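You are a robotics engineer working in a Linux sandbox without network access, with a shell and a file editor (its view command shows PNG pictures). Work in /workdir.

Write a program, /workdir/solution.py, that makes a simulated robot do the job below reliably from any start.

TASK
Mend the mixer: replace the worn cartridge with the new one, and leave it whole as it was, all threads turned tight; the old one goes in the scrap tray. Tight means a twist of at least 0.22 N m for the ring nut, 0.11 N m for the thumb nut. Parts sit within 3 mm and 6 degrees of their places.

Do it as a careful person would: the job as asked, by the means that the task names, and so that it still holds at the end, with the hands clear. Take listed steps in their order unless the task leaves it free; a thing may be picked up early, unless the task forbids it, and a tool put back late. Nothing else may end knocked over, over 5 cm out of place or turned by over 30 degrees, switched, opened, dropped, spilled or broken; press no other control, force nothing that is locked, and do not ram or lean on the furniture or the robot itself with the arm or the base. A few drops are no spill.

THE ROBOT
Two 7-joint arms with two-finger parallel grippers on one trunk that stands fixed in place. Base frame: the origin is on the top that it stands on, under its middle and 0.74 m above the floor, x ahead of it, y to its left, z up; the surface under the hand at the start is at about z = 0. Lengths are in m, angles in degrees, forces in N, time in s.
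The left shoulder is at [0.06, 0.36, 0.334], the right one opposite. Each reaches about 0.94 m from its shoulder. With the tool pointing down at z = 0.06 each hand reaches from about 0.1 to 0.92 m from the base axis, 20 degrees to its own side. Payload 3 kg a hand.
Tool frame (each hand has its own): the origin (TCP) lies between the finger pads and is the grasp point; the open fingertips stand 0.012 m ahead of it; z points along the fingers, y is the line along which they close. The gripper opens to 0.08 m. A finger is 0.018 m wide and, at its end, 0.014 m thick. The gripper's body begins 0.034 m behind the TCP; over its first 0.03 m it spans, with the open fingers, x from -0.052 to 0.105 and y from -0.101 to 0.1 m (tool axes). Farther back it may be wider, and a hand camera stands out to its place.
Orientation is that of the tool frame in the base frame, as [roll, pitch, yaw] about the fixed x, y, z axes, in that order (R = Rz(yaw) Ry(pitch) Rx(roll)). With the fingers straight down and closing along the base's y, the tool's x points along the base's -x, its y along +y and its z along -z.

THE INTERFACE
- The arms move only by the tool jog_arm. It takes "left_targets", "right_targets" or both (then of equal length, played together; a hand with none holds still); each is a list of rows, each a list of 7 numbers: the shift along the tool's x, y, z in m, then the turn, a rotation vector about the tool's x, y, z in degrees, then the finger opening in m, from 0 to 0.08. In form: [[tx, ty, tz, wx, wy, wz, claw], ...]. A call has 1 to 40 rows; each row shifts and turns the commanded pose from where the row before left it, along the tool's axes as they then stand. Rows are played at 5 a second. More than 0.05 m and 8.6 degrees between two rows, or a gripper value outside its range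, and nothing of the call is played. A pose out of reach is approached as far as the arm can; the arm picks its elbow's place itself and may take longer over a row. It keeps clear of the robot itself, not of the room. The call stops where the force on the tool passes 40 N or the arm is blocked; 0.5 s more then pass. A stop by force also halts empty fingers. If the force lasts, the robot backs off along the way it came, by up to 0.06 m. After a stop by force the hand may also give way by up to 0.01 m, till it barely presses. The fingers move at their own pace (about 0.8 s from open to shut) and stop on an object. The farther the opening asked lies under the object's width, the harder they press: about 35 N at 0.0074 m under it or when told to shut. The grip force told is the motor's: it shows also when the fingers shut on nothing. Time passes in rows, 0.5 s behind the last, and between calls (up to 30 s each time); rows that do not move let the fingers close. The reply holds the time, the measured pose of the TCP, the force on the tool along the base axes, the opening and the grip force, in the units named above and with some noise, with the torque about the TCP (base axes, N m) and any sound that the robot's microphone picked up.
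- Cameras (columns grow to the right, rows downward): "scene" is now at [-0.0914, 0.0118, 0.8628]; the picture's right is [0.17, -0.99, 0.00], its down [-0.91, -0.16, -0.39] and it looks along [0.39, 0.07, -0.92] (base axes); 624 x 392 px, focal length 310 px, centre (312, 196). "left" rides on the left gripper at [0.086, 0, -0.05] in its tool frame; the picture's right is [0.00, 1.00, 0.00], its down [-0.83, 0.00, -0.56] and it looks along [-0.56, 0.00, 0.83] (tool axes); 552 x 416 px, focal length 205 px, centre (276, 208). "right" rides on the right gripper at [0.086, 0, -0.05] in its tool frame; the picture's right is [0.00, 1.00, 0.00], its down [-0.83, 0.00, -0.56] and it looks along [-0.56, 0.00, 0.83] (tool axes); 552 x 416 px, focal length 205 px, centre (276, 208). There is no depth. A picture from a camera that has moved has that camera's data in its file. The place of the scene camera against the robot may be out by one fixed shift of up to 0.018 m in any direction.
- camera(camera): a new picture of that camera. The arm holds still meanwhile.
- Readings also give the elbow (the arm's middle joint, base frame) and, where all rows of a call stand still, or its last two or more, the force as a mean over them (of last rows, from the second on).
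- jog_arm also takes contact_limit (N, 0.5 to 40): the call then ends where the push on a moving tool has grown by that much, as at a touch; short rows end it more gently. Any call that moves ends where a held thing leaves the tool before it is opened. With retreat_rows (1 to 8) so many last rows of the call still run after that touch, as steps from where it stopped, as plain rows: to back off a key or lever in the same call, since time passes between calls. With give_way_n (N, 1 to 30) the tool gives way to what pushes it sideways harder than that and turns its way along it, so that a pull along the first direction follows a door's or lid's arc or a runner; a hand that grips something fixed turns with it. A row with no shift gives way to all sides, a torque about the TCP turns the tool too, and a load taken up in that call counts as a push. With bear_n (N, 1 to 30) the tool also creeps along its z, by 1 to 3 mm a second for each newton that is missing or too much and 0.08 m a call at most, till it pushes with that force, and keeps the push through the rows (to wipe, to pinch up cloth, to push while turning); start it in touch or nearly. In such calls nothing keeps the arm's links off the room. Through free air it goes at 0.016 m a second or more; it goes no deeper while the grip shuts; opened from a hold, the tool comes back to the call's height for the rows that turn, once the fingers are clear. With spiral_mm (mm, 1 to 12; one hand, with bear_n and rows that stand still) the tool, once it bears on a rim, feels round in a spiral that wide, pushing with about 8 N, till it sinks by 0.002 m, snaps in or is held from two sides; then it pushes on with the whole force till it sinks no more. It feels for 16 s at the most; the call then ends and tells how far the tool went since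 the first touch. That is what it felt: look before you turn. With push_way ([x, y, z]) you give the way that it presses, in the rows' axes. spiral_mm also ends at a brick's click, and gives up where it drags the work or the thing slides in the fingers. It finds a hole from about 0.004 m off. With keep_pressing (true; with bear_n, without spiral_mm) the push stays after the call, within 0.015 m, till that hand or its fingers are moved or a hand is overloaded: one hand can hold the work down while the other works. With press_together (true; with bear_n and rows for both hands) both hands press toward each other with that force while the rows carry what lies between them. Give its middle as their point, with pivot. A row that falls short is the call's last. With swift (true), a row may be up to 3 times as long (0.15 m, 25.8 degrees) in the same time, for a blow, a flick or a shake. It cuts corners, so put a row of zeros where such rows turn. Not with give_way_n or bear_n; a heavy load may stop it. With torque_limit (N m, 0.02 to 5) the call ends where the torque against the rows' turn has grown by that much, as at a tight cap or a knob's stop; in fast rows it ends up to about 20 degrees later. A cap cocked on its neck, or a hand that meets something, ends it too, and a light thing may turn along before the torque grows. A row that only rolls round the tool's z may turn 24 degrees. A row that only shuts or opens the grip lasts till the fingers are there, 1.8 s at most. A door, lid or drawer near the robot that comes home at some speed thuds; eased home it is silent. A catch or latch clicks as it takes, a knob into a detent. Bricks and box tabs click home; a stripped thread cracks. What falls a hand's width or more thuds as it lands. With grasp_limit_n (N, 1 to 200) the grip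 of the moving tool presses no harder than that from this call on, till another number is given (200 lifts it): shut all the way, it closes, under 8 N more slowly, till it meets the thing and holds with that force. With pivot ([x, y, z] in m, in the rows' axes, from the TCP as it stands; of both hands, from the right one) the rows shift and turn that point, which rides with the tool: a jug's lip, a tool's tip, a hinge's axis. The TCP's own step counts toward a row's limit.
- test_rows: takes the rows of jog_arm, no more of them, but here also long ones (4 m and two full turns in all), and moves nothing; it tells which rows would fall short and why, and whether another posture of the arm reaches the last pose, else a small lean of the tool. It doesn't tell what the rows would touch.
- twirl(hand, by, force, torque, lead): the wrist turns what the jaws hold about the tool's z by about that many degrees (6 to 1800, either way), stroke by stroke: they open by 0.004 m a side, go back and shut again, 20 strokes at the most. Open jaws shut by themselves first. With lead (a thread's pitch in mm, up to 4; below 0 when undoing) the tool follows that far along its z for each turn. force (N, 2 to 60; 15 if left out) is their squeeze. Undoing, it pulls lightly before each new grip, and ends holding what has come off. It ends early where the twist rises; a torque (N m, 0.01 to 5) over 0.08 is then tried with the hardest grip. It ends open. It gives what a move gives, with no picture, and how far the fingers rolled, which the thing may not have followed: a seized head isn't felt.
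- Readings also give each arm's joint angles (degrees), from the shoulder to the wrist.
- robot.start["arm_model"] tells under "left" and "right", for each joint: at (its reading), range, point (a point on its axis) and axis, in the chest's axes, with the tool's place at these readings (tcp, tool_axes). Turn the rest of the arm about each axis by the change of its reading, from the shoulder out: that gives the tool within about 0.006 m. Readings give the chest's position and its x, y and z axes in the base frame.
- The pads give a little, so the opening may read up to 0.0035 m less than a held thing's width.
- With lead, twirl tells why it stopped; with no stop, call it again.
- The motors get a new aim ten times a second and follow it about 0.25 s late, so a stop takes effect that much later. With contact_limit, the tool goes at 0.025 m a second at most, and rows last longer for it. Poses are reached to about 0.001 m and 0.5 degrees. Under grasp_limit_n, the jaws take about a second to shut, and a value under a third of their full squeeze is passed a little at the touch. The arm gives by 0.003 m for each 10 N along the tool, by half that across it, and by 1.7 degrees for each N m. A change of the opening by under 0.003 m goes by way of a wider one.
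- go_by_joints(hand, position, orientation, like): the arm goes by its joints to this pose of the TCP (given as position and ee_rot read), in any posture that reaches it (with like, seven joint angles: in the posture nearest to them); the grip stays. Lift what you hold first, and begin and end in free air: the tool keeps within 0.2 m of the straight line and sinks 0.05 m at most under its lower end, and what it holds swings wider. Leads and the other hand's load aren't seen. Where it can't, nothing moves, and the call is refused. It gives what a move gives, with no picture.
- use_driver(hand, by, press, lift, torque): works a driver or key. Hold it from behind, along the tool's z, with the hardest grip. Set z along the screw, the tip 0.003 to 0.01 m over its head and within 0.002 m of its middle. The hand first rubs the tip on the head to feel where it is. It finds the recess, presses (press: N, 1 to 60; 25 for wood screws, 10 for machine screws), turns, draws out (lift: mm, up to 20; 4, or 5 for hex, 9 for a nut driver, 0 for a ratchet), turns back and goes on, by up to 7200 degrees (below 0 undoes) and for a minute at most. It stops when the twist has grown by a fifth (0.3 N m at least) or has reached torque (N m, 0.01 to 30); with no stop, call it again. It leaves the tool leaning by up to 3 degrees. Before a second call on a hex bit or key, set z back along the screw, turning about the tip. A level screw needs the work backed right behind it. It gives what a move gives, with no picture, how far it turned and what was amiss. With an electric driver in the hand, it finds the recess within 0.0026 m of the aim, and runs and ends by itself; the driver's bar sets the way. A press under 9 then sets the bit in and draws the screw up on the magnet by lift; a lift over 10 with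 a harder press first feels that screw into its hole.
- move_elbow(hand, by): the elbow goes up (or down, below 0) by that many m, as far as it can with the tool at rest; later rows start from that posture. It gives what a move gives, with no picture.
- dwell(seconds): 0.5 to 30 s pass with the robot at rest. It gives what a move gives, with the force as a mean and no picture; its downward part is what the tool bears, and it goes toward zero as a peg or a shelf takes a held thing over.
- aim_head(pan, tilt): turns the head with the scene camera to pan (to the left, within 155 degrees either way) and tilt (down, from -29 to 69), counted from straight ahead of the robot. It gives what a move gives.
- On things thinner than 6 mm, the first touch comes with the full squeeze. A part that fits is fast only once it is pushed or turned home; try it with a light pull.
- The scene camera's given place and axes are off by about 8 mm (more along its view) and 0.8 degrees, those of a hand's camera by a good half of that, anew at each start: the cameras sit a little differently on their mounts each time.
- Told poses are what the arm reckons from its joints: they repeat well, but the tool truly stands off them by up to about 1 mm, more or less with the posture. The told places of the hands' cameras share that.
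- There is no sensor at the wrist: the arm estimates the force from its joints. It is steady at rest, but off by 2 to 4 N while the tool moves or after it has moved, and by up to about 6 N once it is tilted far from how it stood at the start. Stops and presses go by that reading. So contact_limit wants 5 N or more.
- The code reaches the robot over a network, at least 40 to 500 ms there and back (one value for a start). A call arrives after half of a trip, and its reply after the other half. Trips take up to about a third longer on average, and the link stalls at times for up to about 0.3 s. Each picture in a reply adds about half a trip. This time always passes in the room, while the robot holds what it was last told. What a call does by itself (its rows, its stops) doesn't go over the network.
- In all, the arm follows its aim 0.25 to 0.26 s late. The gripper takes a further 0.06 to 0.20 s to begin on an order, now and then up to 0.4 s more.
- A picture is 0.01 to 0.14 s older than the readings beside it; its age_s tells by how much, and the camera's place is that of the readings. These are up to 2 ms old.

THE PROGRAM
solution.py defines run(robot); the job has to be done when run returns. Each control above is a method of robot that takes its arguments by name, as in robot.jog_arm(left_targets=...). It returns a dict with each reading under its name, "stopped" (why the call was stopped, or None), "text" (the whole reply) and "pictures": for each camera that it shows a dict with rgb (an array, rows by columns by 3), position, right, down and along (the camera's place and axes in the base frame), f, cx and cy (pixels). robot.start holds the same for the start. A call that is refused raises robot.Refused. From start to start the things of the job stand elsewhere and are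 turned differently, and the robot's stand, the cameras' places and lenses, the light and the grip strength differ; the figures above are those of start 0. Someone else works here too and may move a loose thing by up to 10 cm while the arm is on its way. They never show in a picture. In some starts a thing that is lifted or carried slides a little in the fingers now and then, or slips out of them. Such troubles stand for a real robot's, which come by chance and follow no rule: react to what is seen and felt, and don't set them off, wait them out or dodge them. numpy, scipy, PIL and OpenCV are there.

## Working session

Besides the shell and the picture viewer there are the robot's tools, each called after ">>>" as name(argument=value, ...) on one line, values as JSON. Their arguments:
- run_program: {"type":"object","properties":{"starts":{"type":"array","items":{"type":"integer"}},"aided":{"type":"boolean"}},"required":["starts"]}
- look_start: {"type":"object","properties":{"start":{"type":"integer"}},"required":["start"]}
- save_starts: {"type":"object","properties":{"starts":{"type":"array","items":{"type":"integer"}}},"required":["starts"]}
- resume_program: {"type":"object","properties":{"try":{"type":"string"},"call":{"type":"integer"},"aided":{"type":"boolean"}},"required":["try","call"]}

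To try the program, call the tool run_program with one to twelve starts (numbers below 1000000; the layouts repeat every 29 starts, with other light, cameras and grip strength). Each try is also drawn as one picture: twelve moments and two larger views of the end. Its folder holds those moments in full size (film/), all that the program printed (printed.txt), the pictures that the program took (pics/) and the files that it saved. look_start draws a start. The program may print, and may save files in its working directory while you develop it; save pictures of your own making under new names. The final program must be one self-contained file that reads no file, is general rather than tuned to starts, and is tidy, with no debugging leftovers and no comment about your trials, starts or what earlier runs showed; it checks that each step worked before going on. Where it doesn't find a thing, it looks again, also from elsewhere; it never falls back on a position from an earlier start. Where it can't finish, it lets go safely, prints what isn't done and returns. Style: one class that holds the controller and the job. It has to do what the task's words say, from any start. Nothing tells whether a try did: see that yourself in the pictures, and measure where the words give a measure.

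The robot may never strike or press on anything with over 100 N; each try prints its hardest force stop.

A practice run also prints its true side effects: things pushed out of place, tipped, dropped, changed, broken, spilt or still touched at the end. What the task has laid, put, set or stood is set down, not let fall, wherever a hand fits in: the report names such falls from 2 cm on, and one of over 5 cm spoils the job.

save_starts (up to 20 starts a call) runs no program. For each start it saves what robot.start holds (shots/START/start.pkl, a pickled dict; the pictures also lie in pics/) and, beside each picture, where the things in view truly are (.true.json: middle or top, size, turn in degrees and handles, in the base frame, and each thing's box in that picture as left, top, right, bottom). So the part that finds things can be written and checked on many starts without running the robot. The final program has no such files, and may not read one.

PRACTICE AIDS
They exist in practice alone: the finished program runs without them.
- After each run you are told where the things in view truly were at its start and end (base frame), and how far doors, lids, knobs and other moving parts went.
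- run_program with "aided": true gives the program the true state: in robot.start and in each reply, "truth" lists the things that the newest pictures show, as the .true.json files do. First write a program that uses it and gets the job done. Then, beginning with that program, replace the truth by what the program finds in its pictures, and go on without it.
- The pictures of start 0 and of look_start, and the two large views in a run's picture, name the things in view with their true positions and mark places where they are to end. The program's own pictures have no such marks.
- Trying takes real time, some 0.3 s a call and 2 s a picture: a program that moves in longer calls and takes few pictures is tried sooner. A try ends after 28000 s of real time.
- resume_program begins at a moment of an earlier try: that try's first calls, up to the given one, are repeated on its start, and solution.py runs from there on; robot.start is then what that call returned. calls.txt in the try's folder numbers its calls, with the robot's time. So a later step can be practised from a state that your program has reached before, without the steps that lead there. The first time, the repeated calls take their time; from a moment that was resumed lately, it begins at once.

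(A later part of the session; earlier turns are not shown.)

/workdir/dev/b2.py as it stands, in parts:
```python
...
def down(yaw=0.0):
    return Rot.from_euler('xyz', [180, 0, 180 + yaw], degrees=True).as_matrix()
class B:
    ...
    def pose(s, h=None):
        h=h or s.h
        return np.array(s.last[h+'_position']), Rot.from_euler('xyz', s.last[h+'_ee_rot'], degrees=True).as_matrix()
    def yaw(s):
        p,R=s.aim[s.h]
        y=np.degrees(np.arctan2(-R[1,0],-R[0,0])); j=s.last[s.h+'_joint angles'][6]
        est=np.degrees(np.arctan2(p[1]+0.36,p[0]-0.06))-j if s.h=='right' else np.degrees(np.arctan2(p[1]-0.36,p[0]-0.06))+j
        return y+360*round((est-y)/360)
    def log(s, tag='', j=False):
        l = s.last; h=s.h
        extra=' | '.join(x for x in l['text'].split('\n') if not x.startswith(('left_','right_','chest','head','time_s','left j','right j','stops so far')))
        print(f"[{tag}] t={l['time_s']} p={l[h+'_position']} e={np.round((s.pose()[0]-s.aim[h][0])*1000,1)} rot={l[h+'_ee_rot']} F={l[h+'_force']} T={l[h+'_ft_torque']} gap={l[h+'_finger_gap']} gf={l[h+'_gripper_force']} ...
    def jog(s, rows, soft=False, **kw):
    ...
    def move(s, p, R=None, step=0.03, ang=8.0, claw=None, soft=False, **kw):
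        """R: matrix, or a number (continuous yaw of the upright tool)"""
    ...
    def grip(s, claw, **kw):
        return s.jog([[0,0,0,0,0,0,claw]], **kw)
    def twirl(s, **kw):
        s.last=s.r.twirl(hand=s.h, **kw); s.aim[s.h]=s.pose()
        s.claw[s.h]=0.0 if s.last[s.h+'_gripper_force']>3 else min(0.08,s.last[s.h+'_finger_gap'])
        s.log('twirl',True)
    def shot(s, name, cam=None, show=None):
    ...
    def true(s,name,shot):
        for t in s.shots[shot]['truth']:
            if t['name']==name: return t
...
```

>>> resume_program(try="runs/010_start0", call=176, aided=true)

```text
start 0: the program ran to its end; ended at 553 s after 39 calls; force stops 0; side effects: mx nut is still touched; picture: runs/011_start0/film.png
truly, at the start (base frame, m): new cartridge middle [0.257, 0.005, 0.04], turned 62.0 degrees; dome cover middle [0.322, 0.13, 0.123], turned -90.0 degrees; mixer handle middle [0.289, 0.13, 0.156], turned -90.0 degrees; thumb nut middle [0.322, 0.13, 0.174], turned -90.0 degrees; scrap top [0.264, -0.135, 0.004], turned -78.0 degrees; leaflet middle [0.569, 0.02, 0.133], turned -82.0 degrees; scrap tray middle [0.264, -0.135, 0.014], turned -78.0 degrees
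truly, at the end (base frame, m): new cartridge middle [0.322, 0.13, 0.134], turned 62.0 degrees; ring nut middle [0.322, 0.13, 0.124], turned 90.0 degrees; dome cover middle [0.3, 0.3, 0.018], turned -89.0 degrees; mixer handle middle [0.347, 0.42, 0.013], turned -90.0 degrees; thumb nut middle [0.42, 0.329, 0.009], turned -88.0 degrees; worn cartridge middle [0.263, -0.133, 0.044], turned -90.0 degrees; scrap top [0.264, -0.135, 0.004], turned -78.0 degrees; leaflet middle [0.569, 0.02, 0.133], turned -82.0 degrees; scrap tray middle [0.264, -0.135, 0.014], turned -78.0 degrees
 37.0, 172.3, 28.2, 27.7, 29.2] 
[fine] t=512.1 p=[0.2575, 0.0052, 0.1002] e=[0.5 0.2 0.2] rot=[179.9, -0.2, -179.8] F=[-0.2, -0.5, 2.0] T=[0.11, -0.11, 0.03] gap=0.0402 gf=0.1  
[] t=513.3 p=[0.2577, 0.0046, 0.0564] e=[ 0.7 -0.4 -0.6] rot=[-179.9, 0.1, -179.9] F=[0.0, 0.6, 1.5] T=[-0.08, 0.01, 0.08] gap=0.0402 gf=0.0  
[grip new] t=514.5 p=[0.2578, 0.0047, 0.0565] e=[ 0.8 -0.3 -0.5] rot=[180.0, 0.2, -179.8] F=[0.2, -0.9, 1.6] T=[0.09, -0.01, 0.02] gap=0.0072 gf=34.7  
      c1 new cartridge [0.256, 0.005, 0.222] 62.0 0 [0.183, 0.262]
[fine] t=519.3 p=[0.322, 0.1293, 0.1893] e=[ 0.  -0.7 -0.7] rot=[180.0, 0.2, -179.8] F=[-0.2, 0.3, 0.5] T=[-0.08, -0.06, -0.08] gap=0.0072 gf=35.1  
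[ins] t=527.4 p=[0.3223, 0.1298, 0.1504] e=[0. 0. 0.] rot=[180.0, 0.2, -179.8] F=[-0.5, -0.8, 1.9] T=[0.09, -0.05, 0.0] gap=0.0072 gf=35.2  stopped in row 33 (right hand): the force on the tool changed by as much as was asked; the commanded pose now lies on the row's line, as far along as the tool got
      c2 new cartridge [0.322, 0.129, 0.134] 62.0 0 [0.094, 0.173]
[bear] t=529.2 p=[0.3223, 0.1301, 0.1503] e=[0. 0. 0.] rot=[179.9, 0.3, -179.9] F=[0.2, -1.0, 10.9] T=[0.09, -0.07, 0.01] gap=0.0072 gf=35.0  
      c3 new cartridge [0.322, 0.13, 0.133] 62.0 0 [0.094, 0.173]
[] t=531.1 p=[0.3223, 0.1299, 0.1504] e=[ 0.  -0.2  0.1] rot=[179.9, 0.3, -179.9] F=[0.0, -0.3, 1.2] T=[0.07, -0.06, -0.06] gap=0.0402 gf=0.0  
      c4 new cartridge [0.322, 0.13, 0.134] 62.0 0 [0.094, 0.173]
[fine] t=537.2 p=[0.4004, -0.0203, 0.0601] e=[ 0.4 -0.3  0.1] rot=[-179.9, 0.2, 180.0] F=[-0.6, -0.3, -0.2] T=[0.16, -0.1, -0.09] gap=0.0603 gf=0.1  
[grip ring] t=540.0 p=[0.4006, -0.02, 0.028] e=[0.6 0.  0. ] rot=[-179.9, 0.2, -179.9] F=[-0.1, 0.3, 2.0] T=[-0.1, 0.05, -0.02] gap=0.0399 gf=35.1  
      g1 ring nut [0.398, -0.02, 0.214] 90.0 0 [0.202, 0.227]
[fine] t=545.0 p=[0.3212, 0.1302, 0.2093] e=[-0.8  0.2 -0.7] rot=[-180.0, 0.1, 179.9] F=[1.2, -1.3, 0.5] T=[0.16, 0.17, 0.01] gap=0.0399 gf=34.8  
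[down] t=547.6 p=[0.3216, 0.13, 0.1595] e=[-0.4  0.  -0.5] rot=[-180.0, 0.1, 179.9] F=[0.3, -0.6, 0.9] T=[0.08, 0.07, -0.08] gap=0.0399 gf=34.9  
[seat] t=552.6 p=[0.3226, 0.1301, 0.1403] e=[0. 0. 0.] rot=[-180.0, 0.1, 179.9] F=[-0.3, -0.4, 2.4] T=[0.02, -0.05, -0.04] gap=0.0399 gf=34.7  stopped in row 22 (right hand): the force on the tool changed by as much as was asked; the commanded pose now lies on the row's line, as far along as the tool got
      g2 ring nut [0.322, 0.13, 0.124] 90.0 0 [0.112, 0.136]
```

```bash
cd /workdir; d=$(ls -d runs/*/ | tail -1); cat $d/printed.txt | cut -c1-330; tail -1 $d/calls.txt
```

```text
[] t=496.4 p=[0.3001, 0.6202, 0.45] e=[ 0.1  0.2 -0. ] rot=[179.9, 0.1, 179.9] F=[0.0, -2.4, 1.0] T=[0.19, -0.07, 0.03] gap=0.0648 gf=0.1 [-68.0, -39.2, 15.4, 136.2, 9.8, 81.9, -57.4] 
[fine] t=498.7 p=[0.2645, -0.1341, 0.2703] e=[0.5 0.9 0.3] rot=[179.9, -0.2, -179.8] F=[1.1, -0.1, 0.8] T=[0.02, 0.24, 0.02] gap=0.0072 gf=29.1  
[put] t=504.8 p=[0.2641, -0.1334, 0.0592] e=[0. 0. 0.] rot=[179.7, 0.1, -179.9] F=[0.3, 0.6, 3.9] T=[0.07, 0.21, -0.08] gap=0.0072 gf=29.1  stopped in row 12 (right hand): the force on the tool changed by as much as was asked; the commanded pose now lies on the row's line, as far along as the tool got
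      p_worn worn cartridge [0.263, -0.133, 0.044] -90.0 0 [0.004, 0.083]
[] t=507.5 p=[0.2642, -0.1351, 0.1391] e=[ 0.2 -0.1  0.1] rot=[179.9, -0.1, 179.7] F=[0.4, -0.2, -0.3] T=[-0.05, 0.01, -0.17] gap=0.0402 gf=0.1 [19.1, -21.1, 37.0, 172.3, 28.2, 27.7, 29.2] 
[fine] t=512.1 p=[0.2575, 0.0052, 0.1002] e=[0.5 0.2 0.2] rot=[179.9, -0.2, -179.8] F=[-0.2, -0.5, 2.0] T=[0.11, -0.11, 0.03] gap=0.0402 gf=0.1  
[] t=513.3 p=[0.2577, 0.0046, 0.0564] e=[ 0.7 -0.4 -0.6] rot=[-179.9, 0.1, -179.9] F=[0.0, 0.6, 1.5] T=[-0.08, 0.01, 0.08] gap=0.0402 gf=0.0  
[grip new] t=514.5 p=[0.2578, 0.0047, 0.0565] e=[ 0.8 -0.3 -0.5] rot=[180.0, 0.2, -179.8] F=[0.2, -0.9, 1.6] T=[0.09, -0.01, 0.02] gap=0.0072 gf=34.7  
      c1 new cartridge [0.256, 0.005, 0.222] 62.0 0 [0.183, 0.262]
[fine] t=519.3 p=[0.322, 0.1293, 0.1893] e=[ 0.  -0.7 -0.7] rot=[180.0, 0.2, -179.8] F=[-0.2, 0.3, 0.5] T=[-0.08, -0.06, -0.08] gap=0.0072 gf=35.1  
[ins] t=527.4 p=[0.3223, 0.1298, 0.1504] e=[0. 0. 0.] rot=[180.0, 0.2, -179.8] F=[-0.5, -0.8, 1.9] T=[0.09, -0.05, 0.0] gap=0.0072 gf=35.2  stopped in row 33 (right hand): the force on the tool changed by as much as was asked; the commanded pose now lies on the row's line, as far along as the tool got
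      c2 new cartridge [0.322, 0.129, 0.134] 62.0 0 [0.094, 0.173]
[bear] t=529.2 p=[0.3223, 0.1301, 0.1503] e=[0. 0. 0.] rot=[179.9, 0.3, -179.9] F=[0.2, -1.0, 10.9] T=[0.09, -0.07, 0.01] gap=0.0072 gf=35.0  
      c3 new cartridge [0.322, 0.13, 0.133] 62.0 0 [0.094, 0.173]
[] t=531.1 p=[0.3223, 0.1299, 0.1504] e=[ 0.  -0.2  0.1] rot=[179.9, 0.3, -179.9] F=[0.0, -0.3, 1.2] T=[0.07, -0.06, -0.06] gap=0.0402 gf=0.0  
      c4 new cartridge [0.322, 0.13, 0.134] 62.0 0 [0.094, 0.173]
[fine] t=537.2 p=[0.4004, -0.0203, 0.0601] e=[ 0.4 -0.3  0.1] rot=[-179.9, 0.2, 180.0] F=[-0.6, -0.3, -0.2] T=[0.16, -0.1, -0.09] gap=0.0603 gf=0.1  
[grip ring] t=540.0 p=[0.4006, -0.02, 0.028] e=[0.6 0.  0. ] rot=[-179.9, 0.2, -179.9] F=[-0.1, 0.3, 2.0] T=[-0.1, 0.05, -0.02] gap=0.0399 gf=35.1  
      g1 ring nut [0.398, -0.02, 0.214] 90.0 0 [0.202, 0.227]
[fine] t=545.0 p=[0.3212, 0.1302, 0.2093] e=[-0.8  0.2 -0.7] rot=[-180.0, 0.1, 179.9] F=[1.2, -1.3, 0.5] T=[0.16, 0.17, 0.01] gap=0.0399 gf=34.8  
[down] t=547.6 p=[0.3216, 0.13, 0.1595] e=[-0.4  0.  -0.5] rot=[-180.0, 0.1, 179.9] F=[0.3, -0.6, 0.9] T=[0.08, 0.07, -0.08] gap=0.0399 gf=34.9  
[seat] t=552.6 p=[0.3226, 0.1301, 0.1403] e=[0. 0. 0.] rot=[-180.0, 0.1, 179.9] F=[-0.3, -0.4, 2.4] T=[0.02, -0.05, -0.04] gap=0.0399 gf=34.7  stopped in row 22 (right hand): the force on the tool changed by as much as was asked; the commanded pose now lies on the row's line, as far along as the tool got
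      g2 ring nut [0.322, 0.13, 0.124] 90.0 0 [0.112, 0.136]
215 552.7 s camera
```

```bash
cd /workdir; cat dev/b2.py > solution.py; cat >> solution.py <<'E'
def run(robot):
    b = B(robot)
    M=np.array([0.322,0.13])
    b.grip(0.05); b.log(); b.shot('a',show='ring')
    b.move([*M,0.1445],0); b.log()
    for i in range(6):
        b.twirl(by=360,force=20,torque=0.3,lead=1.5); print(b.last['text'].split('\n')[-4:]); b.shot(f'b{i}',show='ring')
        if b.last['stopped']: break
    print(list(b.last.keys()))
E
```

```text
(no output)
```

>>> resume_program(try="runs/011_start0", call=215, aided=true)

```text
start 0: the program ran to its end; ended at 667 s after 11 calls; force stops 0; side effects: none; picture: runs/012_start0/film.png
truly, at the start (base frame, m): new cartridge middle [0.257, 0.005, 0.04], turned 62.0 degrees; dome cover middle [0.322, 0.13, 0.123], turned -90.0 degrees; mixer handle middle [0.289, 0.13, 0.156], turned -90.0 degrees; thumb nut middle [0.322, 0.13, 0.174], turned -90.0 degrees; scrap top [0.264, -0.135, 0.004], turned -78.0 degrees; leaflet middle [0.569, 0.02, 0.133], turned -82.0 degrees; scrap tray middle [0.264, -0.135, 0.014], turned -78.0 degrees
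truly, at the end (base frame, m): new cartridge middle [0.322, 0.13, 0.133], turned 62.0 degrees; ring nut middle [0.322, 0.13, 0.12], turned 76.0 degrees; dome cover middle [0.3, 0.3, 0.018], turned -89.0 degrees; mixer handle middle [0.347, 0.42, 0.013], turned -90.0 degrees; thumb nut middle [0.42, 0.329, 0.009], turned -88.0 degrees; worn cartridge middle [0.263, -0.133, 0.044], turned -90.0 degrees; scrap top [0.264, -0.135, 0.004], turned -78.0 degrees; leaflet middle [0.569, 0.02, 0.133], turned -82.0 degrees; scrap tray middle [0.264, -0.135, 0.014], turned -78.0 degrees
[] t=553.9 p=[0.3214, 0.1299, 0.14] e=[-1.2  0.  -0.1] rot=[-180.0, 0.1, 179.9] F=[0.8, -0.4, 1.1] T=[0.12, 0.0, 0.0] gap=0.0498 gf=0.1  
      a ring nut [0.322, 0.13, 0.124] 90.0 0 [0.112, 0.136]
[] t=555.0 p=[0.3215, 0.1299, 0.1447] e=[-0.5 -0.1  0.2] rot=[-180.0, 0.1, 179.9] F=[0.0, -0.3, 0.6] T=[0.1, 0.11, -0.06] gap=0.0498 gf=0.0  
[twirl] t=583.8 p=[0.3212, 0.13, 0.1431] e=[0. 0. 0.] rot=[-180.0, 0.1, 179.8] F=[0.4, -0.1, 0.7] T=[0.04, 0.1, -0.03] gap=0.0606 gf=0.0 [31.8, 20.2, 29.9, 125.8, -16.6, 37.6, 73.6] fingers rolled: 360.0 | strokes: 3
['head pan, tilt: [9.8, 66.9]', 'stops so far: 1, the hardest at 40 N', 'fingers rolled: 360.0', 'strokes: 3']
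      b0 ring nut [0.322, 0.13, 0.123] 90.0 0 [0.11, 0.135]
[twirl] t=613.3 p=[0.3215, 0.13, 0.1418] e=[0. 0. 0.] rot=[-179.8, 0.4, 179.5] F=[1.4, 0.0, 0.9] T=[0.05, 0.12, 0.03] gap=0.0606 gf=0.1 [38.6, 19.2, 23.1, 125.9, -13.1, 37.0, 71.6] fingers rolled: 360.0 | strokes: 3
['head pan, tilt: [9.8, 66.9]', 'stops so far: 1, the hardest at 40 N', 'fingers rolled: 360.0', 'strokes: 3']
      b1 ring nut [0.322, 0.13, 0.121] 90.0 0 [0.109, 0.133]
[twirl] t=642.7 p=[0.3214, 0.1301, 0.1404] e=[0. 0. 0.] rot=[-179.3, 0.5, 179.5] F=[-0.7, -0.3, 2.2] T=[0.13, -0.13, 0.01] gap=0.0606 gf=0.0 [42.7, 19.0, 19.2, 125.7, -11.5, 37.2, 70.6] fingers rolled: 360.0 | strokes: 3
['head pan, tilt: [9.8, 66.9]', 'stops so far: 1, the hardest at 40 N', 'fingers rolled: 360.0', 'strokes: 3']
      b2 ring nut [0.322, 0.13, 0.12] 90.0 0 [0.107, 0.132]
[twirl] t=666.3 p=[0.3213, 0.1303, 0.1404] e=[0. 0. 0.] rot=[179.9, -0.5, -29.2] F=[0.9, -0.5, 1.1] T=[-0.01, 0.13, -0.01] gap=0.0606 gf=0.0 [18.2, 24.8, 43.7, 125.0, -27.6, 40.0, -69.8] fingers rolled: 11.0 | strokes: 2 | stopped: the twist at the wrist rose to the torque asked for
['stops so far: 1, the hardest at 40 N', 'fingers rolled: 11.0', 'strokes: 2', 'stopped: the twist at the wrist rose to the torque asked for']
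      b3 ring nut [0.322, 0.13, 0.12] 76.0 0 [0.107, 0.132]
['stopped', 'text', 'time_s', 'left_position', 'left_ee_rot', 'left_force', 'left_mean force', 'left_ft_torque', 'left_finger_gap', 'left_gripper_force', 'left_joint angles', 'left_elbow', 'right_position', 'right_ee_rot', 'right_force', 'right_mean force', 'right_ft_torque', 'right_finger_gap', 'right_gripper_force', 'right_joint angles', 'right_elbow', 'chest position', 'chest axes', 'head pan, tilt', 'stops so far', 'fingers rolled', 'strokes', 'truth', 'pictures']
```

```bash
cd /workdir; d=$(ls -d runs/*/ | tail -1); cat $d/printed.txt | head -8 | cut -c1-330; tail -1 $d/calls.txt
```

```text
[] t=553.9 p=[0.3214, 0.1299, 0.14] e=[-1.2  0.  -0.1] rot=[-180.0, 0.1, 179.9] F=[0.8, -0.4, 1.1] T=[0.12, 0.0, 0.0] gap=0.0498 gf=0.1  
      a ring nut [0.322, 0.13, 0.124] 90.0 0 [0.112, 0.136]
[] t=555.0 p=[0.3215, 0.1299, 0.1447] e=[-0.5 -0.1  0.2] rot=[-180.0, 0.1, 179.9] F=[0.0, -0.3, 0.6] T=[0.1, 0.11, -0.06] gap=0.0498 gf=0.0  
[twirl] t=583.8 p=[0.3212, 0.13, 0.1431] e=[0. 0. 0.] rot=[-180.0, 0.1, 179.8] F=[0.4, -0.1, 0.7] T=[0.04, 0.1, -0.03] gap=0.0606 gf=0.0 [31.8, 20.2, 29.9, 125.8, -16.6, 37.6, 73.6] fingers rolled: 360.0 | strokes: 3
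['head pan, tilt: [9.8, 66.9]', 'stops so far: 1, the hardest at 40 N', 'fingers rolled: 360.0', 'strokes: 3']
      b0 ring nut [0.322, 0.13, 0.123] 90.0 0 [0.11, 0.135]
[twirl] t=613.3 p=[0.3215, 0.13, 0.1418] e=[0. 0. 0.] rot=[-179.8, 0.4, 179.5] F=[1.4, 0.0, 0.9] T=[0.05, 0.12, 0.03] gap=0.0606 gf=0.1 [38.6, 19.2, 23.1, 125.9, -13.1, 37.0, 71.6] fingers rolled: 360.0 | strokes: 3
['head pan, tilt: [9.8, 66.9]', 'stops so far: 1, the hardest at 40 N', 'fingers rolled: 360.0', 'strokes: 3']
226 666.4 s camera
```

```bash
cd /workdir; cat dev/b2.py > solution.py; cat >> solution.py <<'E'
def run(robot):
    b = B(robot)
    b.grip(0,grasp_limit_n=200); b.log()
    def rd(tag,pic):
        T=[]
        for k in range(3):
            b.last=robot.dwell(seconds=0.5); T.append(b.last['right_ft_torque'][2])
        y=''
        if pic:
            b.shot('x'); y=b.true('ring nut','x')['yaw']
        print(tag,'aim',round(b.yaw(),1),'meas',b.last['right_ee_rot'][2],'j7',b.last['right_joint angles'][6],'Tz',T,'true',y,b.last['right_gripper_force'])
    rd('rest',1)
    for i in range(40):
        b.jog([[0,0,0,0,0,0.5 if i<8 else 2.0,0]],soft=True)
        if 'heard' in b.last['text']: b.log()
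        rd(i,i%3==2)
        if abs(b.last['right_ft_torque'][2])>2.5: break
E
```

```text
(no output)
```

>>> resume_program(try="runs/012_start0", call=226, aided=true)

```text
start 0: the program ran to its end; ended at 846 s after 178 calls; force stops 0; side effects: mx nut is still touched; picture: runs/013_start0/film.png
truly, at the start (base frame, m): new cartridge middle [0.257, 0.005, 0.04], turned 62.0 degrees; dome cover middle [0.322, 0.13, 0.123], turned -90.0 degrees; mixer handle middle [0.289, 0.13, 0.156], turned -90.0 degrees; thumb nut middle [0.322, 0.13, 0.174], turned -90.0 degrees; scrap top [0.264, -0.135, 0.004], turned -78.0 degrees; leaflet middle [0.569, 0.02, 0.133], turned -82.0 degrees; scrap tray middle [0.264, -0.135, 0.014], turned -78.0 degrees
truly, at the end (base frame, m): new cartridge middle [0.322, 0.13, 0.133], turned 62.0 degrees; ring nut middle [0.322, 0.13, 0.119], turned 66.0 degrees; dome cover middle [0.3, 0.3, 0.018], turned -89.0 degrees; mixer handle middle [0.347, 0.42, 0.013], turned -90.0 degrees; thumb nut middle [0.42, 0.329, 0.009], turned -88.0 degrees; worn cartridge middle [0.263, -0.133, 0.044], turned -90.0 degrees; scrap top [0.264, -0.135, 0.004], turned -78.0 degrees; leaflet middle [0.569, 0.02, 0.133], turned -82.0 degrees; scrap tray middle [0.264, -0.135, 0.014], turned -78.0 degrees
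ue 75.0 34.7
3 aim 148.8 meas -31.2 j7 -68.0 Tz [0.33, 0.27, 0.08] true  35.1
4 aim 148.3 meas -31.5 j7 -67.8 Tz [0.23, 0.12, 0.09] true  35.5
5 aim 147.8 meas -32.1 j7 -67.3 Tz [0.25, 0.15, 0.02] true 74.0 35.2
6 aim 147.3 meas -32.4 j7 -66.9 Tz [0.22, 0.31, 0.22] true  35.2
7 aim 146.8 meas -33.1 j7 -66.3 Tz [0.35, 0.19, 0.01] true  35.2
8 aim 144.8 meas -34.8 j7 -64.7 Tz [0.39, 0.34, 0.3] true 72.0 34.9
9 aim 142.8 meas -36.9 j7 -62.8 Tz [0.43, 0.28, 0.27] true  34.9
10 aim 140.8 meas -38.9 j7 -61.0 Tz [0.22, 0.24, 0.15] true  35.1
11 aim 138.8 meas -41.0 j7 -59.1 Tz [0.33, 0.35, 0.34] true 70.0 35.1
12 aim 136.8 meas -42.9 j7 -57.5 Tz [0.36, 0.19, 0.13] true  34.8
13 aim 134.8 meas -45.0 j7 -55.5 Tz [0.27, 0.2, 0.19] true  35.3
14 aim 132.8 meas -47.0 j7 -53.7 Tz [0.25, 0.18, 0.22] true 69.0 34.8
15 aim 130.8 meas -49.0 j7 -51.9 Tz [0.04, 0.12, 0.09] true  34.8
16 aim 128.8 meas -51.2 j7 -50.1 Tz [0.23, 0.18, 0.2] true  34.9
17 aim 126.8 meas -53.1 j7 -48.3 Tz [0.18, -0.06, 0.1] true 68.0 35.1
18 aim 124.8 meas -55.3 j7 -46.4 Tz [0.01, -0.06, -0.15] true  35.1
19 aim 122.8 meas -57.5 j7 -44.4 Tz [0.02, -0.2, -0.18] true  34.8
20 aim 120.8 meas -59.5 j7 -42.5 Tz [0.05, -0.06, -0.11] true 68.0 34.9
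21 aim 118.8 meas -61.7 j7 -40.6 Tz [0.06, -0.09, -0.15] true  34.9
22 aim 116.8 meas -63.5 j7 -38.7 Tz [-0.04, -0.01, 0.0] true  34.8
23 aim 114.8 meas -65.2 j7 -37.2 Tz [-0.03, 0.03, 0.06] true 68.0 35.0
24 aim 112.8 meas -66.9 j7 -35.7 Tz [0.16, 0.26, 0.29] true  35.3
25 aim 110.8 meas -69.0 j7 -33.8 Tz [0.23, 0.02, 0.33] true  34.8
26 aim 108.8 meas -70.8 j7 -32.3 Tz [0.54, 0.22, 0.15] true 67.0 34.9
27 aim 106.8 meas -72.8 j7 -30.4 Tz [0.47, 0.13, 0.08] true  35.0
28 aim 104.8 meas -75.0 j7 -28.1 Tz [0.42, 0.27, 0.07] true  34.7
29 aim 102.8 meas -76.9 j7 -26.5 Tz [0.13, 0.18, 0.1] true 66.0 34.6
30 aim 100.8 meas -78.9 j7 -24.8 Tz [0.18, -0.13, 0.25] true  34.4
31 aim 98.8 meas -81.2 j7 -22.6 Tz [0.19, 0.0, 0.02] true  34.9
32 aim 96.8 meas -83.0 j7 -20.9 Tz [0.2, 0.19, 0.11] true 66.0 35.0
33 aim 94.8 meas -85.2 j7 -19.0 Tz [0.32, 0.24, 0.23] true  34.9
34 aim 92.8 meas -87.3 j7 -17.1 Tz [0.13, 0.16, 0.08] true  35.1
35 aim 90.8 meas -89.5 j7 -15.1 Tz [-0.02, 0.06, -0.31] true 66.0 35.0
36 aim 88.8 meas -91.6 j7 -13.1 Tz [-0.18, -0.04, -0.05] true  34.9
37 aim 86.8 meas -93.4 j7 -11.3 Tz [-0.34, -0.32, -0.16] true  35.0
38 aim 84.8 meas -95.6 j7 -9.3 Tz [-0.32, -0.18, -0.38] true 66.0 35.1
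39 aim 82.8 meas -97.4 j7 -7.6 Tz [0.06, -0.18, 0.1] true  35.2
```

```bash
cd /workdir; d=$(ls -d runs/*/ | tail -1); cat $d/printed.txt | head -20 | cut -c1-330; tail -1 $d/calls.txt
```

```text
[] t=667.8 p=[0.3214, 0.1302, 0.1404] e=[0.1 0.  0. ] rot=[179.9, -0.5, -29.2] F=[0.6, -1.5, 2.3] T=[-0.1, 0.08, -0.02] gap=0.0384 gf=35.5  
rest aim 150.8 meas -29.2 j7 -69.8 Tz [-0.03, 0.06, 0.1] true 76.0 34.7
0 aim 150.3 meas -29.5 j7 -69.6 Tz [0.17, 0.17, 0.13] true  35.1
1 aim 149.8 meas -30.1 j7 -69.1 Tz [0.03, 0.12, 0.1] true  35.2
2 aim 149.3 meas -30.5 j7 -68.7 Tz [0.3, 0.16, 0.09] true 75.0 34.7
3 aim 148.8 meas -31.2 j7 -68.0 Tz [0.33, 0.27, 0.08] true  35.1
4 aim 148.3 meas -31.5 j7 -67.8 Tz [0.23, 0.12, 0.09] true  35.5
5 aim 147.8 meas -32.1 j7 -67.3 Tz [0.25, 0.15, 0.02] true 74.0 35.2
6 aim 147.3 meas -32.4 j7 -66.9 Tz [0.22, 0.31, 0.22] true  35.2
7 aim 146.8 meas -33.1 j7 -66.3 Tz [0.35, 0.19, 0.01] true  35.2
8 aim 144.8 meas -34.8 j7 -64.7 Tz [0.39, 0.34, 0.3] true 72.0 34.9
9 aim 142.8 meas -36.9 j7 -62.8 Tz [0.43, 0.28, 0.27] true  34.9
10 aim 140.8 meas -38.9 j7 -61.0 Tz [0.22, 0.24, 0.15] true  35.1
11 aim 138.8 meas -41.0 j7 -59.1 Tz [0.33, 0.35, 0.34] true 70.0 35.1
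12 aim 136.8 meas -42.9 j7 -57.5 Tz [0.36, 0.19, 0.13] true  34.8
13 aim 134.8 meas -45.0 j7 -55.5 Tz [0.27, 0.2, 0.19] true  35.3
14 aim 132.8 meas -47.0 j7 -53.7 Tz [0.25, 0.18, 0.22] true 69.0 34.8
15 aim 130.8 meas -49.0 j7 -51.9 Tz [0.04, 0.12, 0.09] true  34.8
16 aim 128.8 meas -51.2 j7 -50.1 Tz [0.23, 0.18, 0.2] true  34.9
17 aim 126.8 meas -53.1 j7 -48.3 Tz [0.18, -0.06, 0.1] true 68.0 35.1
404 845.6 s dwell
```

```bash
cd /workdir; cat dev/b2.py > solution.py; cat >> solution.py <<'E'
def run(robot):
    b = B(robot)
    p=b.pose()[0]; y0=b.yaw()
    b.move(p,y0)
    print('free air')
    for L in (0.1,0.2,0.3):
        b.jog([[0,0,0,0,0,2,0.05]]*20,soft=True,torque_limit=L); print(L,round(y0-b.yaw(),1),b.last['right_ft_torque'],b.last['stopped'])
        b.move(p,y0,claw=0.05)
    for L,sp in ((0.15,2),(0.2,2),(0.3,2),(0.4,2),(0.5,2),(0.6,2),(0.8,2),(1.0,5),(1.5,10)):
        b.grip(0,grasp_limit_n=200)
        b.jog([[0,0,0,0,0,sp,0]]*(40//sp),soft=True,torque_limit=L); r=b.last
        b.shot('x')
        print(L,sp,'wrist',round(y0-b.yaw(),1),r['right_ft_torque'],r['right_finger_gap'],'true',b.true('ring nut','x')['yaw'],(r['stopped'] or '')[:80],'heard' in r['text'])
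        b.grip(0.05); b.move(p,y0)
E
```

```text
(no output)
```

>>> resume_program(try="runs/012_start0", call=226, aided=true)

```text
start 0: the program ran to its end; ended at 744 s after 52 calls; force stops 0; side effects: none; picture: runs/014_start0/film.png
truly, at the start (base frame, m): new cartridge middle [0.257, 0.005, 0.04], turned 62.0 degrees; dome cover middle [0.322, 0.13, 0.123], turned -90.0 degrees; mixer handle middle [0.289, 0.13, 0.156], turned -90.0 degrees; thumb nut middle [0.322, 0.13, 0.174], turned -90.0 degrees; scrap top [0.264, -0.135, 0.004], turned -78.0 degrees; leaflet middle [0.569, 0.02, 0.133], turned -82.0 degrees; scrap tray middle [0.264, -0.135, 0.014], turned -78.0 degrees
truly, at the end (base frame, m): new cartridge middle [0.322, 0.13, 0.133], turned 62.0 degrees; ring nut middle [0.322, 0.13, 0.119], turned 69.0 degrees; dome cover middle [0.3, 0.3, 0.018], turned -89.0 degrees; mixer handle middle [0.347, 0.42, 0.013], turned -90.0 degrees; thumb nut middle [0.42, 0.329, 0.009], turned -88.0 degrees; worn cartridge middle [0.263, -0.133, 0.044], turned -90.0 degrees; scrap top [0.264, -0.135, 0.004], turned -78.0 degrees; leaflet middle [0.569, 0.02, 0.133], turned -82.0 degrees; scrap tray middle [0.264, -0.135, 0.014], turned -78.0 degrees
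free air
0.1 40.0 [0.11, 0.05, 0.02] None
0.2 40.0 [-0.02, 0.07, 0.02] None
0.3 40.0 [0.05, -0.04, -0.07] None
0.15 2 wrist 0.7 [-0.02, -0.04, -0.29] 0.0384 true 75.0 stopped in row 2 (right hand): the torque grew by the amount asked; the commande False
0.2 2 wrist 0.7 [-0.13, 0.07, -0.14] 0.0384 true 75.0 stopped in row 3 (right hand): the torque grew by the amount asked; the commande False
0.3 2 wrist 2.6 [0.06, 0.04, -0.19] 0.0384 true 74.0 stopped in row 3 (right hand): the torque grew by the amount asked; the commande False
0.4 2 wrist 3.3 [0.0, 0.1, -0.21] 0.0384 true 74.0 stopped in row 3 (right hand): the torque grew by the amount asked; the commande False
0.5 2 wrist 3.3 [0.14, 0.08, -0.15] 0.0384 true 74.0 stopped in row 3 (right hand): the torque grew by the amount asked; the commande False
0.6 2 wrist 5.1 [0.04, 0.03, -0.09] 0.0384 true 73.0 stopped in row 4 (right hand): the torque grew by the amount asked; the commande False
0.8 2 wrist 40.0 [-0.03, -0.05, 0.64] 0.0384 true 70.0  False
1.0 5 wrist 40.0 [-0.02, 0.03, 0.58] 0.0384 true 70.0  False
1.5 10 wrist 40.0 [0.07, -0.07, 0.52] 0.0384 true 69.0  False
```

```bash
cd /workdir; cat dev/b2.py > solution.py; cat >> solution.py <<'E'
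def fine(b,p,yaw):
    b.move(p,yaw)
    b.aim[b.h]=b.pose(); b.move(p,yaw); b.aim[b.h]=(np.array(p,float),down(yaw)); b.log('fine')
def run(robot):
    b = B(robot)
    M=np.array([0.322,0.13])
    b.move([*M,0.22]); b.move([*M,0.22],0)
    P=[0.3,0.3]
    b.move([*P,0.22],0,claw=0.07); fine(b,[*P,0.07],0); b.move([*P,0.035],0); b.grip(0,grasp_limit_n=200); b.log('grip dome')
    b.move([*P,0.23],0); b.shot('g1',show='dome'); fine(b,[*M,0.22],0)
    b.move([*M,0.16],0,step=0.005,contact_limit=6); b.log('down')
    b.move([*M,0.13],0,step=0.001,contact_limit=5); b.log('seat'); b.shot('g2',show='dome')
    b.jog([[0,0,0,0,0,0,0]]*5,bear_n=10); b.log('bear'); b.shot('g3',show='dome')
    b.jog([[0,0,0,0,0,0,0]]*5,bear_n=20); b.log('bear'); b.shot('g4',show='dome')
    b.grip(0.07); b.move([*M,0.3],0); b.shot('g5',show='dome'); b.move([0.33,-0.3,0.35],0)
    b.h='left'
    P=[0.38,0.42]
    b.move([*P,0.3],0,claw=0.065); fine(b,[*P,0.06],0); b.move([*P,0.014],0); b.grip(0,grasp_limit_n=200); b.log('grip handle')
    b.move([*P,0.22],0); b.shot('h1',show='handle'); fine(b,[*M,0.2],0)
    b.move([*M,0.14],0,step=0.001,contact_limit=5); b.log('seat'); b.shot('h2',show='handle')
    b.jog([[0,0,0,0,0,0,0]]*5,bear_n=10); b.log('bear'); b.shot('h3',show='handle')
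    b.jog([[0,0,0,0,0,0,0]]*5,bear_n=20); b.log('bear'); b.shot('h4',show='handle')
    b.grip(0.065); b.move([*M,0.23],0); b.shot('h5',show='handle')
    P=[0.42,0.329]
    b.move([*P,0.23],0,claw=0.045); fine(b,[*P,0.05],0); b.move([*P,0.015],0); b.grip(0,grasp_limit_n=200); b.log('grip nut')
    b.move([*P,0.22],0); b.shot('n1',show='thumb'); fine(b,[*M,0.2],0)
    b.move([*M,0.17],0,step=0.001,contact_limit=5); b.log('seat'); b.shot('n2',show='thumb')
    b.twirl(by=1500,force=15,torque=0.16,lead=1.25); b.shot('n3',show='thumb')
E
```

```text
(no output)
```

>>> resume_program(try="runs/012_start0", call=226, aided=true)

```text
start 0: the program ran to its end; ended at 829 s after 54 calls; force stops 0; side effects: none; picture: runs/015_start0/film.png
truly, at the start (base frame, m): new cartridge middle [0.257, 0.005, 0.04], turned 62.0 degrees; dome cover middle [0.322, 0.13, 0.123], turned -90.0 degrees; mixer handle middle [0.289, 0.13, 0.156], turned -90.0 degrees; thumb nut middle [0.322, 0.13, 0.174], turned -90.0 degrees; scrap top [0.264, -0.135, 0.004], turned -78.0 degrees; leaflet middle [0.569, 0.02, 0.133], turned -82.0 degrees; scrap tray middle [0.264, -0.135, 0.014], turned -78.0 degrees
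truly, at the end (base frame, m): dome cover middle [0.322, 0.13, 0.123], turned -90.0 degrees; mixer handle middle [0.289, 0.13, 0.156], turned -90.0 degrees; thumb nut middle [0.322, 0.13, 0.174], turned -86.0 degrees; worn cartridge middle [0.263, -0.133, 0.044], turned -90.0 degrees; scrap top [0.264, -0.135, 0.004], turned -78.0 degrees; leaflet middle [0.569, 0.02, 0.133], turned -82.0 degrees; scrap tray middle [0.264, -0.135, 0.014], turned -78.0 degrees
 1.0] T=[-0.04, 0.02, 0.05] gap=0.0648 gf=0.0  
[grip handle] t=714.7 p=[0.3794, 0.4209, 0.0141] e=[-0.6  0.9  0.1] rot=[179.8, -0.4, -180.0] F=[-0.2, -0.6, 1.5] T=[0.0, -0.05, 0.01] gap=0.0426 gf=35.3  
      h1 mixer handle [0.348, 0.42, 0.219] -90.0 0 [0.206, 0.232]
[fine] t=721.5 p=[0.3221, 0.1297, 0.1999] e=[ 0.1 -0.3 -0.1] rot=[-179.8, -0.2, 179.8] F=[0.3, 0.0, 0.5] T=[-0.03, 0.06, -0.07] gap=0.0426 gf=35.3  
[seat] t=731.6 p=[0.3219, 0.1296, 0.1585] e=[0. 0. 0.] rot=[-179.8, -0.2, 179.8] F=[-1.7, -1.3, 1.2] T=[0.19, -0.24, 0.06] gap=0.0426 gf=34.9  stopped in row 4 (left hand): the force on the tool changed by as much as was asked; the commanded pose now lies on the row's line, as far along as the tool got
      h2 mixer handle [0.289, 0.13, 0.157] -90.0 1 [0.144, 0.17]
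[bear] t=733.5 p=[0.3218, 0.1301, 0.1574] e=[0. 0. 0.] rot=[179.9, -0.3, 179.8] F=[-0.4, 0.2, 7.8] T=[0.18, 0.15, 0.1] gap=0.0426 gf=35.0  heard: snap
      h3 mixer handle [0.289, 0.13, 0.156] -90.0 0 [0.143, 0.169]
[bear] t=735.4 p=[0.3218, 0.1301, 0.1573] e=[0. 0. 0.] rot=[180.0, -0.2, 179.8] F=[-4.6, 1.6, 20.5] T=[0.19, 0.11, 0.09] gap=0.0426 gf=35.4  
      h4 mixer handle [0.289, 0.13, 0.156] -90.0 0 [0.143, 0.169]
      h5 mixer handle [0.289, 0.13, 0.156] -90.0 0 [0.143, 0.169]
[fine] t=743.7 p=[0.4203, 0.3295, 0.0497] e=[ 0.3  0.5 -0.3] rot=[-179.8, -0.2, 179.8] F=[-1.3, -0.6, -0.3] T=[-0.04, -0.18, 0.05] gap=0.0447 gf=0.2  
[grip nut] t=746.0 p=[0.42, 0.3291, 0.0147] e=[ 0.   0.1 -0.3] rot=[-179.8, -0.2, 179.8] F=[0.4, -0.3, 1.9] T=[0.05, 0.03, 0.13] gap=0.024 gf=35.5  
      n1 thumb nut [0.42, 0.329, 0.214] -88.0 0 [0.206, 0.223]
[fine] t=751.5 p=[0.3218, 0.1306, 0.1999] e=[-0.2  0.6 -0.1] rot=[-179.6, -0.1, -179.7] F=[0.0, 1.0, 0.1] T=[-0.08, -0.07, 0.15] gap=0.024 gf=35.5  
[seat] t=755.7 p=[0.3217, 0.13, 0.1831] e=[0. 0. 0.] rot=[-179.8, -0.1, -179.7] F=[-1.7, -2.2, 2.9] T=[0.13, 0.04, 0.05] gap=0.024 gf=34.7  stopped in row 18 (left hand): the force on the tool changed by as much as was asked; the commanded pose now lies on the row's line, as far along as the tool got
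      n2 thumb nut [0.322, 0.13, 0.177] -86.0 0 [0.168, 0.185]
[twirl] t=829.1 p=[0.3222, 0.13, 0.1805] e=[0. 0. 0.] rot=[180.0, 0.1, 45.2] F=[-1.0, -2.4, -0.8] T=[0.22, -0.12, 0.06] gap=0.0381 gf=0.0 [33.2, -18.7, 9.1, 164.5, 5.4, 34.1, -97.4] fingers rolled: 1072.0 | strokes: 8 | stopped: the twist at the wrist rose to the torque asked for
      n3 thumb nut [0.322, 0.13, 0.174] -86.0 0 [0.165, 0.182]
```

```bash
cd /workdir; d=$(ls -d runs/*/ | tail -1); cat $d/printed.txt | head -20 | cut -c1-230; tail -1 $d/calls.txt
```

```text
[fine] t=676.8 p=[0.3, 0.3, 0.0698] e=[ 0.   0.  -0.2] rot=[-179.7, 0.1, 179.8] F=[0.5, -0.2, 1.0] T=[-0.04, 0.16, -0.05] gap=0.0696 gf=0.0  
[grip dome] t=679.5 p=[0.3002, 0.2996, 0.0356] e=[ 0.2 -0.4  0.6] rot=[-179.7, 0.1, -179.8] F=[-0.1, -0.1, 0.6] T=[0.0, 0.06, -0.01] gap=0.0465 gf=34.8  
      g1 dome cover [0.3, 0.3, 0.213] -89.0 0 [0.195, 0.231]
[fine] t=684.5 p=[0.3223, 0.1305, 0.22] e=[0.3 0.5 0. ] rot=[179.7, 0.0, 179.7] F=[0.5, 0.9, 1.4] T=[-0.11, -0.03, -0.04] gap=0.0465 gf=34.7  
[down] t=687.7 p=[0.322, 0.1306, 0.1662] e=[0. 0. 0.] rot=[179.8, 0.0, 179.7] F=[-0.3, -0.4, 2.2] T=[0.04, -0.12, 0.08] gap=0.0465 gf=35.4  stopped in row 12 (right hand): the force on the tool changed by as much as was asked; the
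[seat] t=694.0 p=[0.3221, 0.13, 0.1405] e=[0. 0. 0.] rot=[180.0, 0.0, -179.9] F=[0.6, -0.3, 0.3] T=[0.18, 0.05, -0.05] gap=0.0465 gf=35.1  heard: snap | stopped in row 28 (right hand): the force on the tool changed by as much as w
      g2 dome cover [0.322, 0.13, 0.123] -90.0 0 [0.105, 0.141]
[bear] t=695.8 p=[0.3221, 0.1301, 0.1405] e=[0. 0. 0.] rot=[180.0, 0.1, -179.9] F=[-1.9, -7.4, 10.0] T=[0.15, 0.07, -0.02] gap=0.0465 gf=35.1  
      g3 dome cover [0.322, 0.13, 0.123] -90.0 0 [0.105, 0.141]
[bear] t=697.7 p=[0.3221, 0.1301, 0.1404] e=[0. 0. 0.] rot=[-179.7, 0.2, -179.9] F=[-4.0, -10.0, 19.4] T=[-0.14, 0.06, -0.05] gap=0.0465 gf=35.3  
      g4 dome cover [0.322, 0.13, 0.123] -90.0 0 [0.105, 0.141]
      g5 dome cover [0.322, 0.13, 0.123] -90.0 0 [0.105, 0.141]
[fine] t=711.9 p=[0.3801, 0.421, 0.06] e=[0.1 1.  0. ] rot=[179.8, -0.4, -180.0] F=[0.1, 0.1, 1.0] T=[-0.04, 0.02, 0.05] gap=0.0648 gf=0.0  
[grip handle] t=714.7 p=[0.3794, 0.4209, 0.0141] e=[-0.6  0.9  0.1] rot=[179.8, -0.4, -180.0] F=[-0.2, -0.6, 1.5] T=[0.0, -0.05, 0.01] gap=0.0426 gf=35.3  
      h1 mixer handle [0.348, 0.42, 0.219] -90.0 0 [0.206, 0.232]
[fine] t=721.5 p=[0.3221, 0.1297, 0.1999] e=[ 0.1 -0.3 -0.1] rot=[-179.8, -0.2, 179.8] F=[0.3, 0.0, 0.5] T=[-0.03, 0.06, -0.07] gap=0.0426 gf=35.3  
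[seat] t=731.6 p=[0.3219, 0.1296, 0.1585] e=[0. 0. 0.] rot=[-179.8, -0.2, 179.8] F=[-1.7, -1.3, 1.2] T=[0.19, -0.24, 0.06] gap=0.0426 gf=34.9  stopped in row 4 (left hand): the force on the tool changed by as much as was asked; th
      h2 mixer handle [0.289, 0.13, 0.157] -90.0 1 [0.144, 0.17]
[bear] t=733.5 p=[0.3218, 0.1301, 0.1574] e=[0. 0. 0.] rot=[179.9, -0.3, 179.8] F=[-0.4, 0.2, 7.8] T=[0.18, 0.15, 0.1] gap=0.0426 gf=35.0  heard: snap
      h3 mixer handle [0.289, 0.13, 0.156] -90.0 0 [0.143, 0.169]
280 829.3 s camera
```

```bash
cd /workdir; cat dev/b2.py > solution.py; cat >> solution.py <<'E'
def run(robot):
    b = B(robot,'left')
    p=b.pose()[0]; y0=b.yaw()
    b.move(p,y0)
    for L,sp in ((0.1,1),(0.15,1),(0.2,1),(0.25,1),(0.3,1),(0.35,1),(0.4,1),(0.5,1),(0.6,2),(0.8,2),(1.0,5),(1.5,10)):
        b.grip(0,grasp_limit_n=200)
        b.jog([[0,0,0,0,0,sp,0]]*(40//sp),soft=True,torque_limit=L); r=b.last
        b.shot('x')
        print(L,sp,'wrist',round(y0-b.yaw(),1),r['left_ft_torque'],r['left_finger_gap'],'true',b.true('thumb nut','x')['yaw'],b.true('mixer handle','x')['yaw'],(r['stopped'] or '')[:60],r.get('heard'))
        b.grip(0.035); b.move(p,y0)
E
```

```text
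(no output)
```

>>> resume_program(try="runs/015_start0", call=280, aided=true)

```text
start 0: the program ran to its end; ended at 924 s after 61 calls; force stops 0; side effects: none; picture: runs/016_start0/film.png
truly, at the start (base frame, m): new cartridge middle [0.257, 0.005, 0.04], turned 62.0 degrees; dome cover middle [0.322, 0.13, 0.123], turned -90.0 degrees; mixer handle middle [0.289, 0.13, 0.156], turned -90.0 degrees; thumb nut middle [0.322, 0.13, 0.174], turned -90.0 degrees; scrap top [0.264, -0.135, 0.004], turned -78.0 degrees; leaflet middle [0.569, 0.02, 0.133], turned -82.0 degrees; scrap tray middle [0.264, -0.135, 0.014], turned -78.0 degrees
truly, at the end (base frame, m): dome cover middle [0.322, 0.13, 0.123], turned -90.0 degrees; mixer handle middle [0.289, 0.13, 0.156], turned -90.0 degrees; thumb nut middle [0.322, 0.13, 0.174], turned -86.0 degrees; worn cartridge middle [0.263, -0.133, 0.044], turned -90.0 degrees; scrap top [0.264, -0.135, 0.004], turned -78.0 degrees; leaflet middle [0.569, 0.02, 0.133], turned -82.0 degrees; scrap tray middle [0.264, -0.135, 0.014], turned -78.0 degrees
0.1 1 wrist 0.3 [0.18, 0.07, 0.11] 0.0237 true -86.0 -90.0 stopped in row 3 (left hand): the torque grew by the amount  None
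0.15 1 wrist -0.1 [0.04, -0.12, 0.13] 0.0237 true -86.0 -90.0 stopped in row 2 (left hand): the torque grew by the amount  None
0.2 1 wrist 0.1 [0.13, -0.18, 0.06] 0.0237 true -86.0 -90.0 stopped in row 3 (left hand): the torque grew by the amount  None
0.25 1 wrist 0.4 [-0.05, -0.1, 0.02] 0.0237 true -86.0 -90.0 stopped in row 3 (left hand): the torque grew by the amount  None
0.3 1 wrist 0.7 [0.04, 0.11, 0.04] 0.0237 true -86.0 -90.0 stopped in row 3 (left hand): the torque grew by the amount  None
0.35 1 wrist 1.0 [-0.01, -0.08, 0.21] 0.0237 true -86.0 -90.0 stopped in row 3 (left hand): the torque grew by the amount  None
0.4 1 wrist 40.0 [-0.09, -0.01, 0.43] 0.024 true -87.0 -90.0  None
0.5 1 wrist 40.0 [0.04, -0.11, 0.31] 0.024 true -87.0 -90.0  None
0.6 2 wrist 40.0 [-0.11, -0.06, 0.29] 0.024 true -87.0 -90.0  None
0.8 2 wrist 40.0 [-0.19, 0.01, 0.24] 0.024 true -87.0 -90.0  None
1.0 5 wrist 40.0 [-0.09, -0.01, 0.3] 0.024 true -87.0 -90.0  None
1.5 10 wrist 40.0 [0.0, 0.13, 0.23] 0.024 true -87.0 -90.0  None
```

```bash
cd /workdir; tail -36 runs/015_start0/calls.txt | tr '\n' ';'; echo;  tail -30 runs/011_start0/calls.txt | tr '\n' ';'; cat dev/b2.py > solution.py; cat >> solution.py <<'E'
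def tt(b,name):
    for t in b.last['truth']:
        if t['name']==name: return t['centre'],t['tilt'],t['foot_top_z']
def trial(b,name,offs,ztop,zend,M):
    for dx,dy in offs:
        q=M+np.array([dx,dy])/1000
        b.move([*q,ztop+0.01],0); b.move([*q,ztop],0)
        b.move([*q,zend],0,step=0.002,contact_limit=7)
        a=(b.aim[b.h][0][2]); b.aim[b.h]=(np.array([*q,a]),down())
        print((dx,dy),b.last[b.h+'_position'],b.last[b.h+'_force'],bool(b.last['stopped']),tt(b,name),b.last.get('heard'))
        b.move([*q,ztop+0.01],0,step=0.005,soft=True)
def run(robot):
    b = B(robot,'left')
    M=np.array([0.322,0.13])
    b.shot('a')
    trial(b,'mixer handle',[(0,0),(1,0),(-1,0),(0,1.5),(0,-1.5),(2,0),(-2,0),(0,2.5),(0,-2.5),(3,0),(-3,0),(0,0)],0.191,0.164,M)
E
```

```text
245 699.9 s jog_arm;246 701.7 s jog_arm;247 701.9 s camera;248 705.6 s jog_arm;249 708.2 s jog_arm;250 711.1 s jog_arm;251 711.9 s jog_arm;252 713.0 s jog_arm;253 714.7 s jog_arm;254 717.6 s jog_arm;255 717.8 s camera;256 720.6 s jog_arm;257 721.5 s jog_arm;258 730.1 s jog_arm;259 731.6 s jog_arm;260 731.8 s camera;261 733.5 s jog_arm;262 733.7 s camera;263 735.4 s jog_arm;264 735.5 s camera;265 737.3 s jog_arm;266 738.5 s jog_arm;267 738.7 s camera;268 741.0 s jog_arm;269 742.8 s jog_arm;270 743.7 s jog_arm;271 744.7 s jog_arm;272 746.0 s jog_arm;273 748.2 s jog_arm;274 748.3 s camera;275 750.7 s jog_arm;276 751.5 s jog_arm;277 755.7 s jog_arm;278 755.8 s camera;279 829.1 s twirl;280 829.3 s camera;
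186 508.6 s jog_arm;187 510.2 s jog_arm;188 511.3 s jog_arm;189 512.1 s jog_arm;190 513.3 s jog_arm;191 514.5 s jog_arm;192 516.6 s jog_arm;193 516.7 s camera;194 518.5 s jog_arm;195 519.3 s jog_arm;196 520.2 s jog_arm;197 527.4 s jog_arm;198 527.5 s camera;199 529.2 s jog_arm;200 529.4 s camera;201 531.1 s jog_arm;202 532.4 s jog_arm;203 532.5 s camera;204 534.4 s jog_arm;205 536.3 s jog_arm;206 537.2 s jog_arm;207 538.2 s jog_arm;208 540.0 s jog_arm;209 542.0 s jog_arm;210 542.1 s camera;211 544.1 s jog_arm;212 545.0 s jog_arm;213 547.6 s jog_arm;214 552.6 s jog_arm;215 552.7 s camera;
```

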